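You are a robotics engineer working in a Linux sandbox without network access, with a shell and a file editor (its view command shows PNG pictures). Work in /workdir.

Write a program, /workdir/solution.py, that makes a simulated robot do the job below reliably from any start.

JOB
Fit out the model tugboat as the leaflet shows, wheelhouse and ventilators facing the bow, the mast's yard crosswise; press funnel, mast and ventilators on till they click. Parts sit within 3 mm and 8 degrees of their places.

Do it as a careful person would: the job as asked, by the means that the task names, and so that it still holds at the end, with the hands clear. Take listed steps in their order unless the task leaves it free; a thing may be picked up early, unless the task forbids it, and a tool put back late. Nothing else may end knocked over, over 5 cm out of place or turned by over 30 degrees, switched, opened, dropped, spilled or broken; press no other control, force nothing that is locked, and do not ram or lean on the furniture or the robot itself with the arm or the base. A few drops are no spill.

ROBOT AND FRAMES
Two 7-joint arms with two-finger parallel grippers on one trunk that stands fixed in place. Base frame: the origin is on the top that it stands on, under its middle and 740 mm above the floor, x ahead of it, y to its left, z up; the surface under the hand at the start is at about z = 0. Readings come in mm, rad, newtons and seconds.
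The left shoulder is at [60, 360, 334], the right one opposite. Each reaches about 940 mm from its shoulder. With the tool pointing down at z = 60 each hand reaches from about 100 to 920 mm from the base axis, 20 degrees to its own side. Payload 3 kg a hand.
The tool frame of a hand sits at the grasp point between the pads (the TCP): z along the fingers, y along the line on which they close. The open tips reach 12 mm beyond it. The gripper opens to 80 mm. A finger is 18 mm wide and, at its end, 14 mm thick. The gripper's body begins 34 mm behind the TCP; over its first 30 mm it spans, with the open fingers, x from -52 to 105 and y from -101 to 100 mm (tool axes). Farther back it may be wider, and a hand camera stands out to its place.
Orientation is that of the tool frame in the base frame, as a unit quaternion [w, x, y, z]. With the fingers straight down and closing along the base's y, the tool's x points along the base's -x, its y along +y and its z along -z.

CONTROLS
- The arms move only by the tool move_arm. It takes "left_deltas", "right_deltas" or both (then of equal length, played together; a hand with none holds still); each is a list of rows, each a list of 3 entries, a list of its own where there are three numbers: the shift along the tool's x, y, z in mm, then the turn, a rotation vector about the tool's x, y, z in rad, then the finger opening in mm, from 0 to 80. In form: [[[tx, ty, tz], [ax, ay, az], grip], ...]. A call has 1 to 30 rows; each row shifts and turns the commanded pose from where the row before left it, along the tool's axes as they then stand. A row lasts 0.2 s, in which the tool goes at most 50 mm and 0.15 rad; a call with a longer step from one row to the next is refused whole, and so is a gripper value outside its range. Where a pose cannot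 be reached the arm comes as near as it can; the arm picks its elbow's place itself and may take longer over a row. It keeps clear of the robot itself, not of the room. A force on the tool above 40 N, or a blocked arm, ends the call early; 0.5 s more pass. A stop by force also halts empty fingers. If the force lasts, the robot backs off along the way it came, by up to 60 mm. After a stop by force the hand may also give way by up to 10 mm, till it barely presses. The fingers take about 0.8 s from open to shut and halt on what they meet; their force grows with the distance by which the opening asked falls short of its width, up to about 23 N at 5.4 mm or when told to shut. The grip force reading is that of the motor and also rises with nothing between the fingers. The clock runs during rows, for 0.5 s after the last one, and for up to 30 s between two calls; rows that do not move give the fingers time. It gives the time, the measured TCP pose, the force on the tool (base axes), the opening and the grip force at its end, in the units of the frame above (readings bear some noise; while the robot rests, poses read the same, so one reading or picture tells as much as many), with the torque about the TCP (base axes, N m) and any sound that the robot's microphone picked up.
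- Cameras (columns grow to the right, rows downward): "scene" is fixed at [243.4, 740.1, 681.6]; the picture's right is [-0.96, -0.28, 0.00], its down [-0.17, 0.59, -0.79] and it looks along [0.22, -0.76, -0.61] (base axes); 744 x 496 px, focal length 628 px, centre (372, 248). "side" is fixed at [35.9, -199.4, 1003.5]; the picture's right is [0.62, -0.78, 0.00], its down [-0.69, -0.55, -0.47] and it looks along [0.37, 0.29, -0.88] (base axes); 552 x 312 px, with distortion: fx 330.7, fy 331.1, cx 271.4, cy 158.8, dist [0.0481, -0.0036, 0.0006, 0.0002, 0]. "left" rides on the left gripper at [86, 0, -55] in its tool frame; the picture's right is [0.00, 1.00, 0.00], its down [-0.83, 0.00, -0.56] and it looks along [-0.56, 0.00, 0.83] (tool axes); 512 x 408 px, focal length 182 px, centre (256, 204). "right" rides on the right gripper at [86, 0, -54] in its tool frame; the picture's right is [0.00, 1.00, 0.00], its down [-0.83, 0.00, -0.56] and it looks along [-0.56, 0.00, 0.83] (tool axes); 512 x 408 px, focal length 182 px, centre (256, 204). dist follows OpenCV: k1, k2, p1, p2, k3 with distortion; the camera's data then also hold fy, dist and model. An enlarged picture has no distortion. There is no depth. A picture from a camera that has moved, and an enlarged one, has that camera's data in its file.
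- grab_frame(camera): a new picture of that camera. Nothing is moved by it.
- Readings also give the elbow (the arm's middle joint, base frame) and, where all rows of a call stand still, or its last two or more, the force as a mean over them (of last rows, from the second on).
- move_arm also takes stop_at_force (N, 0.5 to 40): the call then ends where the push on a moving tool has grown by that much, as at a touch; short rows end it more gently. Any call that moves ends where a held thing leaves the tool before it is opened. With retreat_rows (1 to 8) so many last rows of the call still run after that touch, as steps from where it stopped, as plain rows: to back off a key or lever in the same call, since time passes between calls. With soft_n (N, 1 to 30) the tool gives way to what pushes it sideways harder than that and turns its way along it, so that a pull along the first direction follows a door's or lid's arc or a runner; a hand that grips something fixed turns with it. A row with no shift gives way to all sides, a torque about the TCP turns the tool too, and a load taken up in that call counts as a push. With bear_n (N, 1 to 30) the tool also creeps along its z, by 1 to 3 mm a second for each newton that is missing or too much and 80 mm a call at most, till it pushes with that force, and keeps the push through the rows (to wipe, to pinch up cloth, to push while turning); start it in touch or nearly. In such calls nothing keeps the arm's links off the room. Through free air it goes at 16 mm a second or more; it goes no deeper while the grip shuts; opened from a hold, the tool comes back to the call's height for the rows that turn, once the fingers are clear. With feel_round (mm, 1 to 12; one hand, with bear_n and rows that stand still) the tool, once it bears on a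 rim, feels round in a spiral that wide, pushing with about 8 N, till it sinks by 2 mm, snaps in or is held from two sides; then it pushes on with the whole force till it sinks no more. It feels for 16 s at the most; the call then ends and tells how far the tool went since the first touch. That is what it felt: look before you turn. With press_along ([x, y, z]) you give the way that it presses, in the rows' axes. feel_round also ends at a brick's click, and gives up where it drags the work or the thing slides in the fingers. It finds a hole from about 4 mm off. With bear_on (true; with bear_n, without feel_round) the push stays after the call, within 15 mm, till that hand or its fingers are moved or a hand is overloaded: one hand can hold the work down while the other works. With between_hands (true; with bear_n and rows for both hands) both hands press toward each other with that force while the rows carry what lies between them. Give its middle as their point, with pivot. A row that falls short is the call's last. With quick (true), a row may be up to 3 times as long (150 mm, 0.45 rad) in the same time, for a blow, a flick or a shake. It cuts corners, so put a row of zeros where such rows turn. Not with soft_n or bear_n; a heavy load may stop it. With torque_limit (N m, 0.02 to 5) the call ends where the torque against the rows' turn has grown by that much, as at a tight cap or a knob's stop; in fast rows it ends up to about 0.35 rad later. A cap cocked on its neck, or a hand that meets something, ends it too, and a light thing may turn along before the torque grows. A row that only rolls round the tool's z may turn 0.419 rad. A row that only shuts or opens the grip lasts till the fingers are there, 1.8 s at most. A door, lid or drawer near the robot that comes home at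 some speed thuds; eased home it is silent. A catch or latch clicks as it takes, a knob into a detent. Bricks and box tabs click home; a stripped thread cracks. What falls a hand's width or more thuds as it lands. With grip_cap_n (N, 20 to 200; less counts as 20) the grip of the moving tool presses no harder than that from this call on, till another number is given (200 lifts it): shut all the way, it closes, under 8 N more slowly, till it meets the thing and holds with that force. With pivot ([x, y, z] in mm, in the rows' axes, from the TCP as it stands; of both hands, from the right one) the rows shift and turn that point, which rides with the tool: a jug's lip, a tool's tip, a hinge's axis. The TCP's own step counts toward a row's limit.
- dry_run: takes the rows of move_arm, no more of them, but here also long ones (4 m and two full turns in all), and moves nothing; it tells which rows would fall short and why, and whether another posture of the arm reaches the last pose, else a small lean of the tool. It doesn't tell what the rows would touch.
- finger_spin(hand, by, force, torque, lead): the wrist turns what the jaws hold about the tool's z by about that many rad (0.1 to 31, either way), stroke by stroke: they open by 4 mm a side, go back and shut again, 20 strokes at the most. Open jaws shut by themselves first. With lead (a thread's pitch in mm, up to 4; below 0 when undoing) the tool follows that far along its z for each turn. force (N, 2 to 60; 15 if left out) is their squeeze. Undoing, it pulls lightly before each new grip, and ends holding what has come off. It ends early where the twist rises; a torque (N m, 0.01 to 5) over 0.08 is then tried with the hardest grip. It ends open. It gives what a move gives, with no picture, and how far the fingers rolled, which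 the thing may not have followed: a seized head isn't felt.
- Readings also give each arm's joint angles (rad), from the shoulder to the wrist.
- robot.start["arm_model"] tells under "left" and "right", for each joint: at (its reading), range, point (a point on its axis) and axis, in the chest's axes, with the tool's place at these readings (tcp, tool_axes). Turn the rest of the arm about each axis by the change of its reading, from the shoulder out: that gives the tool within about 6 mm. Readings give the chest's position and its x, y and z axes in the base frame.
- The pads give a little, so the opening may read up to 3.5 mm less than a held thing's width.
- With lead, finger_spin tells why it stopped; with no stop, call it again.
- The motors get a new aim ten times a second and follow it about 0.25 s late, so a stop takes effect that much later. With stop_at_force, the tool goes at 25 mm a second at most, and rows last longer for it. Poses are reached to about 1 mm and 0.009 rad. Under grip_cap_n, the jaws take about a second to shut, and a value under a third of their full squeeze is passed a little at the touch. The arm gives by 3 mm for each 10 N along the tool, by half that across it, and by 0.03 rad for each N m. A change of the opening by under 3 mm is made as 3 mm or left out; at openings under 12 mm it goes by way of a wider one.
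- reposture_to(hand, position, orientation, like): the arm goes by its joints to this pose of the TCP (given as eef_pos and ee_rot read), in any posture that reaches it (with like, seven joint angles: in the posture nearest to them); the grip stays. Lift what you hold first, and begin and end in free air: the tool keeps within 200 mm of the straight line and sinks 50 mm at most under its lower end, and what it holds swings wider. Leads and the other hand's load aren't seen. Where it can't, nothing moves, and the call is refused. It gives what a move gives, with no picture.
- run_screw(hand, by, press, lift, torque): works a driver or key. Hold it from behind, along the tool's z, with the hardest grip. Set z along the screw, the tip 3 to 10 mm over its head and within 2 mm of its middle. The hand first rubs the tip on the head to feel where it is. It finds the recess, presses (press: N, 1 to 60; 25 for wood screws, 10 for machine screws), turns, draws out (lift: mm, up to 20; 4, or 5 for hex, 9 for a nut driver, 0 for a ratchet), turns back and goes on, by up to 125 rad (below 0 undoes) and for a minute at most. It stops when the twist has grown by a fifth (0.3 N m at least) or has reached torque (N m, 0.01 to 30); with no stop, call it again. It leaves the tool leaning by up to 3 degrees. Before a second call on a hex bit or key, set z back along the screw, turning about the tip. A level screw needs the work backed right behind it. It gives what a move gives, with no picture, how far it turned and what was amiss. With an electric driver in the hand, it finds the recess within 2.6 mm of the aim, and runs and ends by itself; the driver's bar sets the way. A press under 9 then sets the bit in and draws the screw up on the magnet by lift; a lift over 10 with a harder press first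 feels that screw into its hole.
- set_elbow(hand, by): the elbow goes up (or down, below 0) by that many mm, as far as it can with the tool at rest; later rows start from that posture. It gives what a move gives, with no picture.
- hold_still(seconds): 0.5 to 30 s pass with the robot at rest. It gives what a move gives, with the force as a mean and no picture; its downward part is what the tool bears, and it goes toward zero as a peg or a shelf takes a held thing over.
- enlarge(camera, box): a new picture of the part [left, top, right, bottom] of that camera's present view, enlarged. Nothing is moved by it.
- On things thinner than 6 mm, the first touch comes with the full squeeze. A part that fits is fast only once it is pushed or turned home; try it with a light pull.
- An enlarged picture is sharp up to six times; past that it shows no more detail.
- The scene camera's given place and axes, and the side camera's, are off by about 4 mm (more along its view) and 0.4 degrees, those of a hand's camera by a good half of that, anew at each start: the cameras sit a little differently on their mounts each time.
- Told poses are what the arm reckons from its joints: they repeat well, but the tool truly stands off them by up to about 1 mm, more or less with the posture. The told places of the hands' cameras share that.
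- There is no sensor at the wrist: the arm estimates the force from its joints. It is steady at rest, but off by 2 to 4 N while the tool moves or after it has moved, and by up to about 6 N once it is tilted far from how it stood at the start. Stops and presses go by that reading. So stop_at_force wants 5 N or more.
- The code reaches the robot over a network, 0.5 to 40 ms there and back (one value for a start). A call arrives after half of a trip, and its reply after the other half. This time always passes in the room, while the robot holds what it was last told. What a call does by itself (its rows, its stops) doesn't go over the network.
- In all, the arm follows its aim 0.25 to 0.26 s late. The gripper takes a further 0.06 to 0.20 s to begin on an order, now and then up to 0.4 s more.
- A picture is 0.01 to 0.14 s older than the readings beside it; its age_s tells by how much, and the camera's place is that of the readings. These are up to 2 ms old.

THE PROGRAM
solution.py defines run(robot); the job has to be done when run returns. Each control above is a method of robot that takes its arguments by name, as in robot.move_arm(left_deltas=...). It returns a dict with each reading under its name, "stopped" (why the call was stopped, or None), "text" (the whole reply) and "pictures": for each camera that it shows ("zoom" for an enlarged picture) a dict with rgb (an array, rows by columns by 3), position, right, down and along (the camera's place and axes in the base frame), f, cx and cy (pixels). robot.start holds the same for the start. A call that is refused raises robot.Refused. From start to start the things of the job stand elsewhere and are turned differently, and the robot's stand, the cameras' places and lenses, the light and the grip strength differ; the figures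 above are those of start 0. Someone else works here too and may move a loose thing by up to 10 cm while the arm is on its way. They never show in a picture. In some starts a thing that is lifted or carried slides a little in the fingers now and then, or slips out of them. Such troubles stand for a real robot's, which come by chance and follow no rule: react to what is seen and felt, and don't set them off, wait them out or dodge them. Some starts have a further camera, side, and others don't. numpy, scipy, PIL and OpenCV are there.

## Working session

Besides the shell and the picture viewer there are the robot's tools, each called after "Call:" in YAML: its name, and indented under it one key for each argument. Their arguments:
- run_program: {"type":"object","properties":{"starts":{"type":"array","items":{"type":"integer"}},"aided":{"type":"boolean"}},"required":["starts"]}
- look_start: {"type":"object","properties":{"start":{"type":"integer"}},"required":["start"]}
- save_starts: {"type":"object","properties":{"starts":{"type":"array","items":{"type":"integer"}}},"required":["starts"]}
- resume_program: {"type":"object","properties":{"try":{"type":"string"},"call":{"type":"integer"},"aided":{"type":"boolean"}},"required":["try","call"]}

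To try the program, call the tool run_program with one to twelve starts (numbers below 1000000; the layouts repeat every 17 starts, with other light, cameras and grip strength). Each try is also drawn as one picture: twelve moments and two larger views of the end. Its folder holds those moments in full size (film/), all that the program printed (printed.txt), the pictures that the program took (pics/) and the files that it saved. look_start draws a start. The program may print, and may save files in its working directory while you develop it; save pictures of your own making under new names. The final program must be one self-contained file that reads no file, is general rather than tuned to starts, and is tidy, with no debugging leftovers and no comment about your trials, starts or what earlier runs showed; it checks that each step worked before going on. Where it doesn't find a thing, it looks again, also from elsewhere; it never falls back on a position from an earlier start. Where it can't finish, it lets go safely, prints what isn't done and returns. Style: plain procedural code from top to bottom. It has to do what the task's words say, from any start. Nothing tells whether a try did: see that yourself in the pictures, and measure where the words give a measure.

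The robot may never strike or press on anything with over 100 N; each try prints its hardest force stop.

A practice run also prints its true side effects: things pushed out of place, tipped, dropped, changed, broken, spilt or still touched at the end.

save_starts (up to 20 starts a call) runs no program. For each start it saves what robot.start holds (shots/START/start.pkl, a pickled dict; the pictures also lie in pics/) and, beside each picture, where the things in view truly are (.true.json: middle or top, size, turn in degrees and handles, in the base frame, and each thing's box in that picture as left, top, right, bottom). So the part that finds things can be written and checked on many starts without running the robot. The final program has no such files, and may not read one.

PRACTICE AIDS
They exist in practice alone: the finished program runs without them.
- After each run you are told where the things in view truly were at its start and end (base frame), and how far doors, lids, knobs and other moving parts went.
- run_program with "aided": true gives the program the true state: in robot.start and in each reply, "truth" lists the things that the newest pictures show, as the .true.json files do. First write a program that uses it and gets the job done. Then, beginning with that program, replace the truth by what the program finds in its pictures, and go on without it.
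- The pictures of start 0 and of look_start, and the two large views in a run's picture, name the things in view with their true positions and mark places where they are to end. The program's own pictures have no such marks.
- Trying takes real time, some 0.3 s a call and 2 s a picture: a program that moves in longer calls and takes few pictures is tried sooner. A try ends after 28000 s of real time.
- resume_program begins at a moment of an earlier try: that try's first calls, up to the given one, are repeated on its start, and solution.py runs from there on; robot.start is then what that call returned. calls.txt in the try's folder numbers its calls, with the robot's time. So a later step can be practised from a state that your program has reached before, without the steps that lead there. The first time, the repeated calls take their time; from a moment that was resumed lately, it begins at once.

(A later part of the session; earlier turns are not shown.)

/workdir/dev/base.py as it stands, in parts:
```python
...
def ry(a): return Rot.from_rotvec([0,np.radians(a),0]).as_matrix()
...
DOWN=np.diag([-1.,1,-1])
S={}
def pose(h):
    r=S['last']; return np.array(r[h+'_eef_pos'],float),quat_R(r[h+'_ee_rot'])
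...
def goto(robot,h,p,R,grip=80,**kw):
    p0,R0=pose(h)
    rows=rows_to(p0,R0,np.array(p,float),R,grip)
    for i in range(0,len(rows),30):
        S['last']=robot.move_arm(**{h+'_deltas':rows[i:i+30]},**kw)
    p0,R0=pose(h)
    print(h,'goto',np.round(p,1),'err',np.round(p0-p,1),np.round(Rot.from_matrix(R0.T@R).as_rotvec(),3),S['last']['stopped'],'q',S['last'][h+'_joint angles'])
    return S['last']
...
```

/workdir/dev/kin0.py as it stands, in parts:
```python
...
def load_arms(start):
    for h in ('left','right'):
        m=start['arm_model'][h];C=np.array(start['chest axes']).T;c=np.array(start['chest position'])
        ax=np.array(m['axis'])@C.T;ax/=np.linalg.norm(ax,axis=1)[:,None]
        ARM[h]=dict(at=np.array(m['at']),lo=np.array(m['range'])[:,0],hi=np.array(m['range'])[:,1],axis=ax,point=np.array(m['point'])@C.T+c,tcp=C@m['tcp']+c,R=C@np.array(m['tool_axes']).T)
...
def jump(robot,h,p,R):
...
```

View /tmp/m2.png

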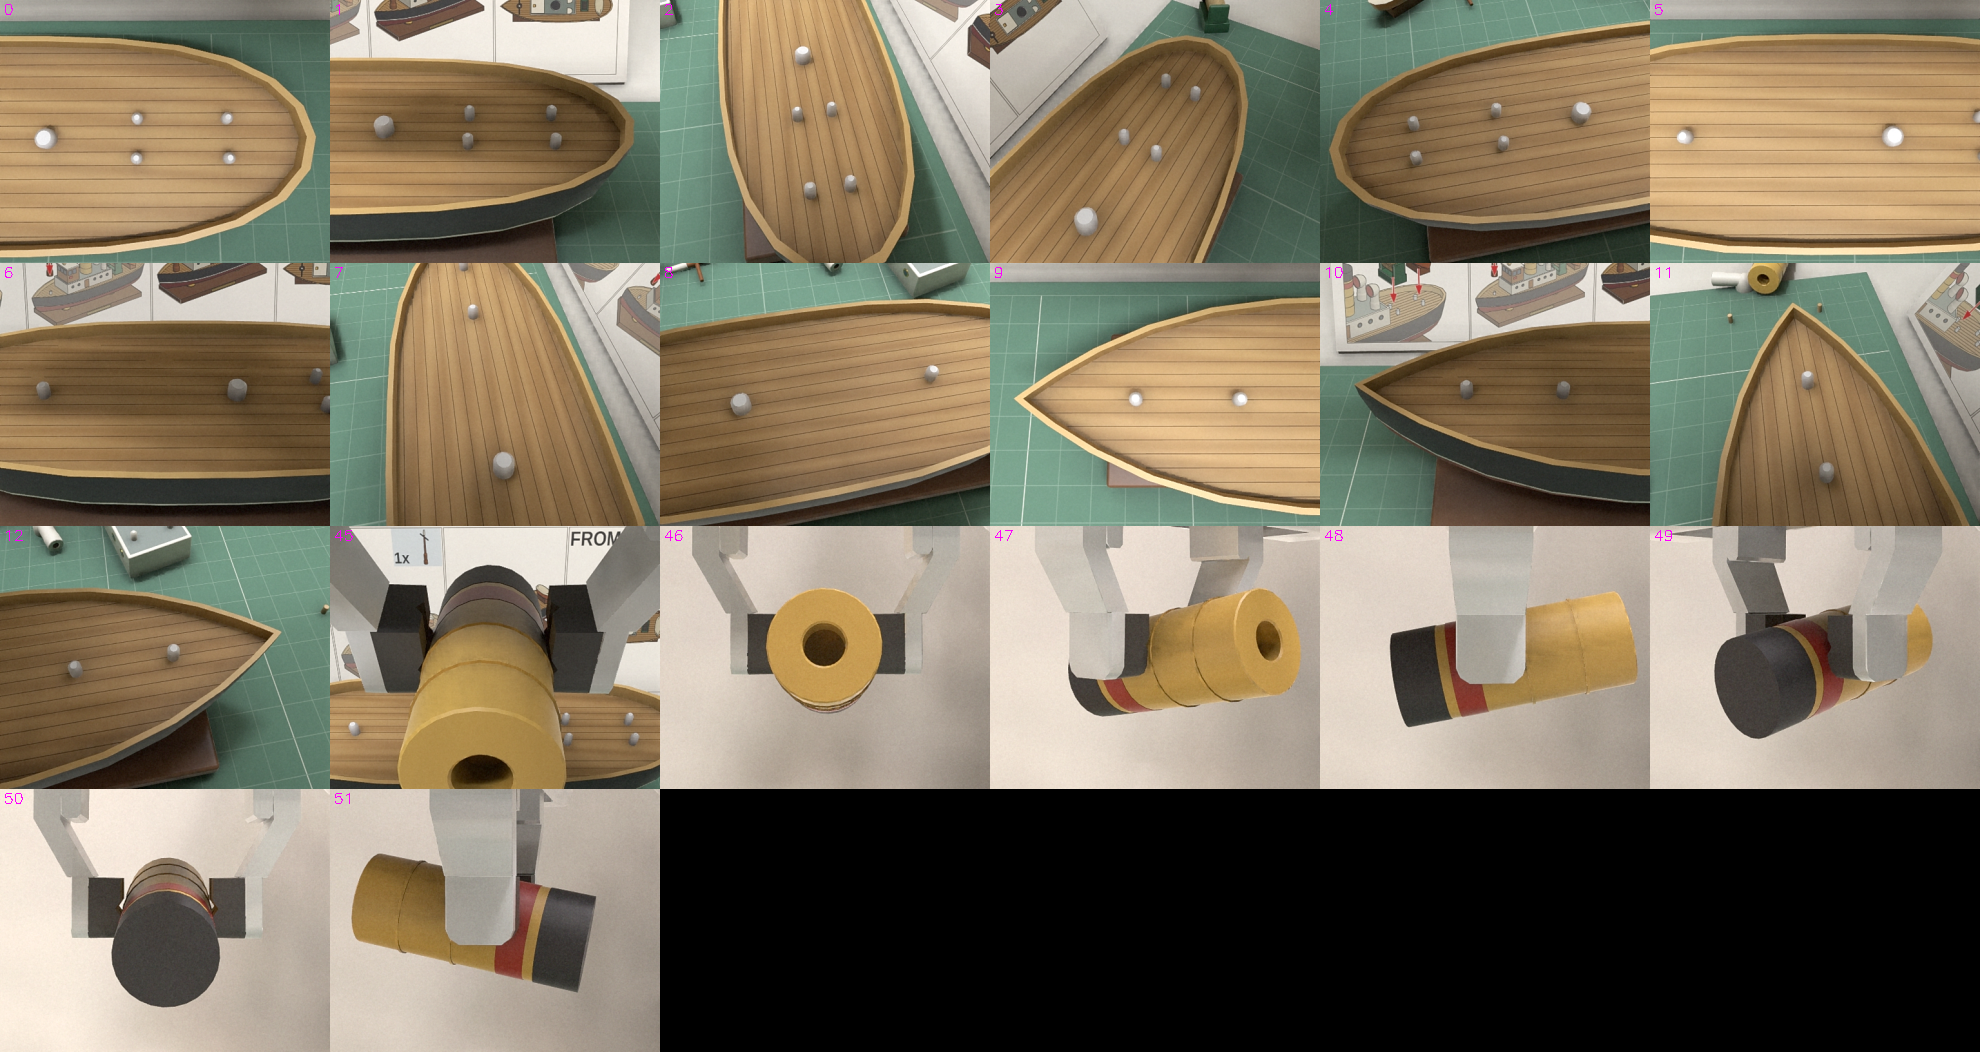

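View /tmp/m.png

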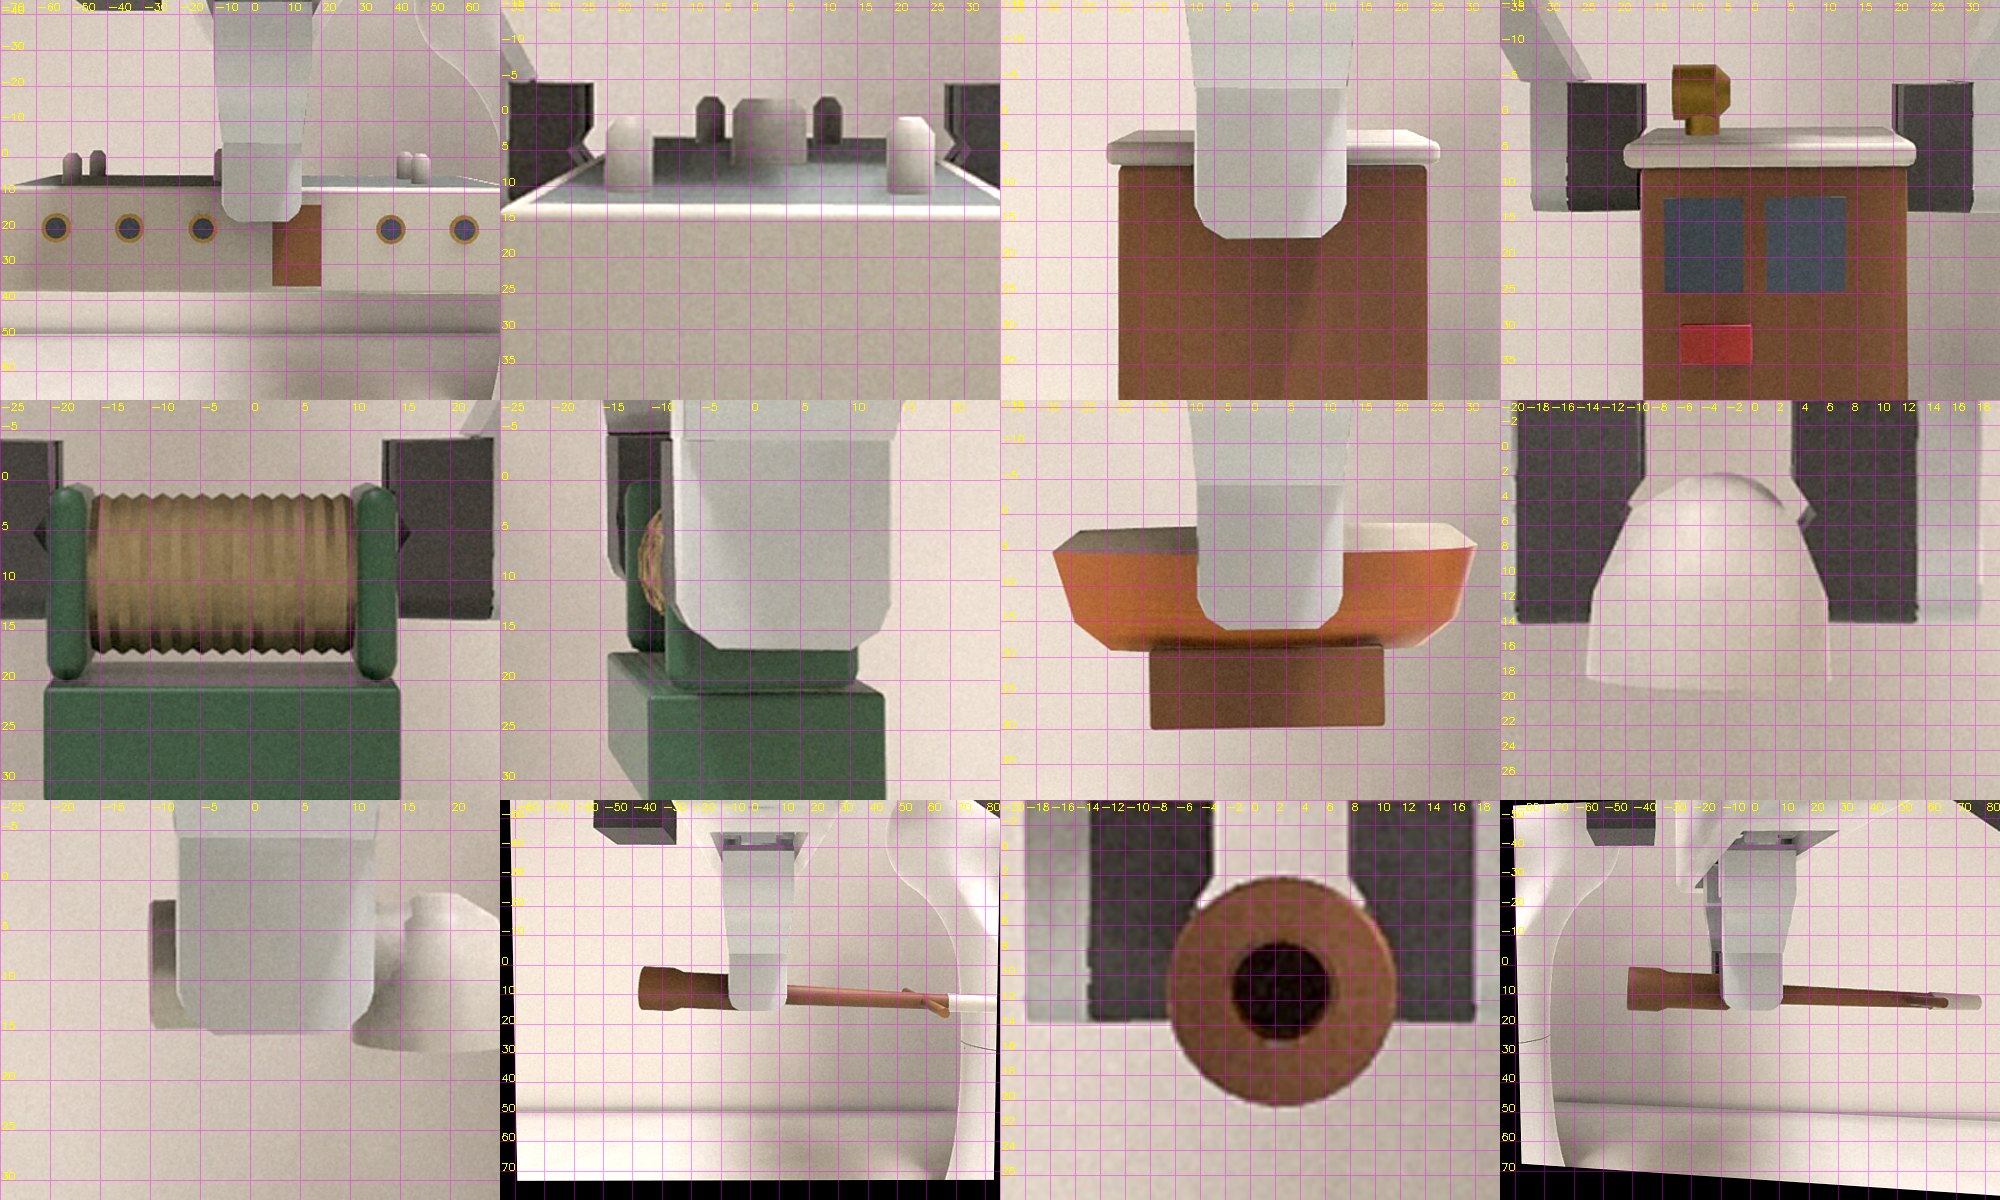

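```bash
cd /workdir
cat dev/base.py dev/kin0.py > solution.py; cat >> solution.py <<'E'
def run(robot):
    S['last']=robot.start; load_arms(robot.start); t0=time.time()
    D=[]
    b=[t for t in robot.start['truth'] if 'hull' in t['name']][0]['centre']; bx,by=b[0]-55,b[1]
    for h in ('left','right'): goto(robot,h,pose(h)[0]*[1,1,0]+[0,0,350],DOWN)
    print('t',time.time()-t0)
    jump(robot,'left',np.array([400,500,340.]),DOWN)
    R=ry(20)@DOWN
    truth={}
    for h,ys in (('right',(-90,-270)),('left',(90,270))):
        for y in ys:
            p=np.array([bx+42,by+y,310.])
            if not jump(robot,h,p,R):
                if not jump(robot,h,p+[40,0,0],ry(26)@DOWN): continue
            print('t',time.time()-t0)
            for box in ([106,0,406,240],[171,5,341,141],[171,115,341,251])+(([180,225,332,346],) if abs(y)<100 else ()):
                r=robot.enlarge(camera=h,box=box); D.append((h,y,box,r['pictures']['zoom'],pose(h)))
                for t in r.get('truth',[]): truth[(t['name'],tuple(t['centre']))]=t
            print('t',time.time()-t0)
        jump(robot,h,np.array([450,500 if h=='left' else by-450,340.]),DOWN)
    pickle.dump((bx,by,list(truth.values()),D),open('survey.pkl','wb'))
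E
```

```text
(no output)
```

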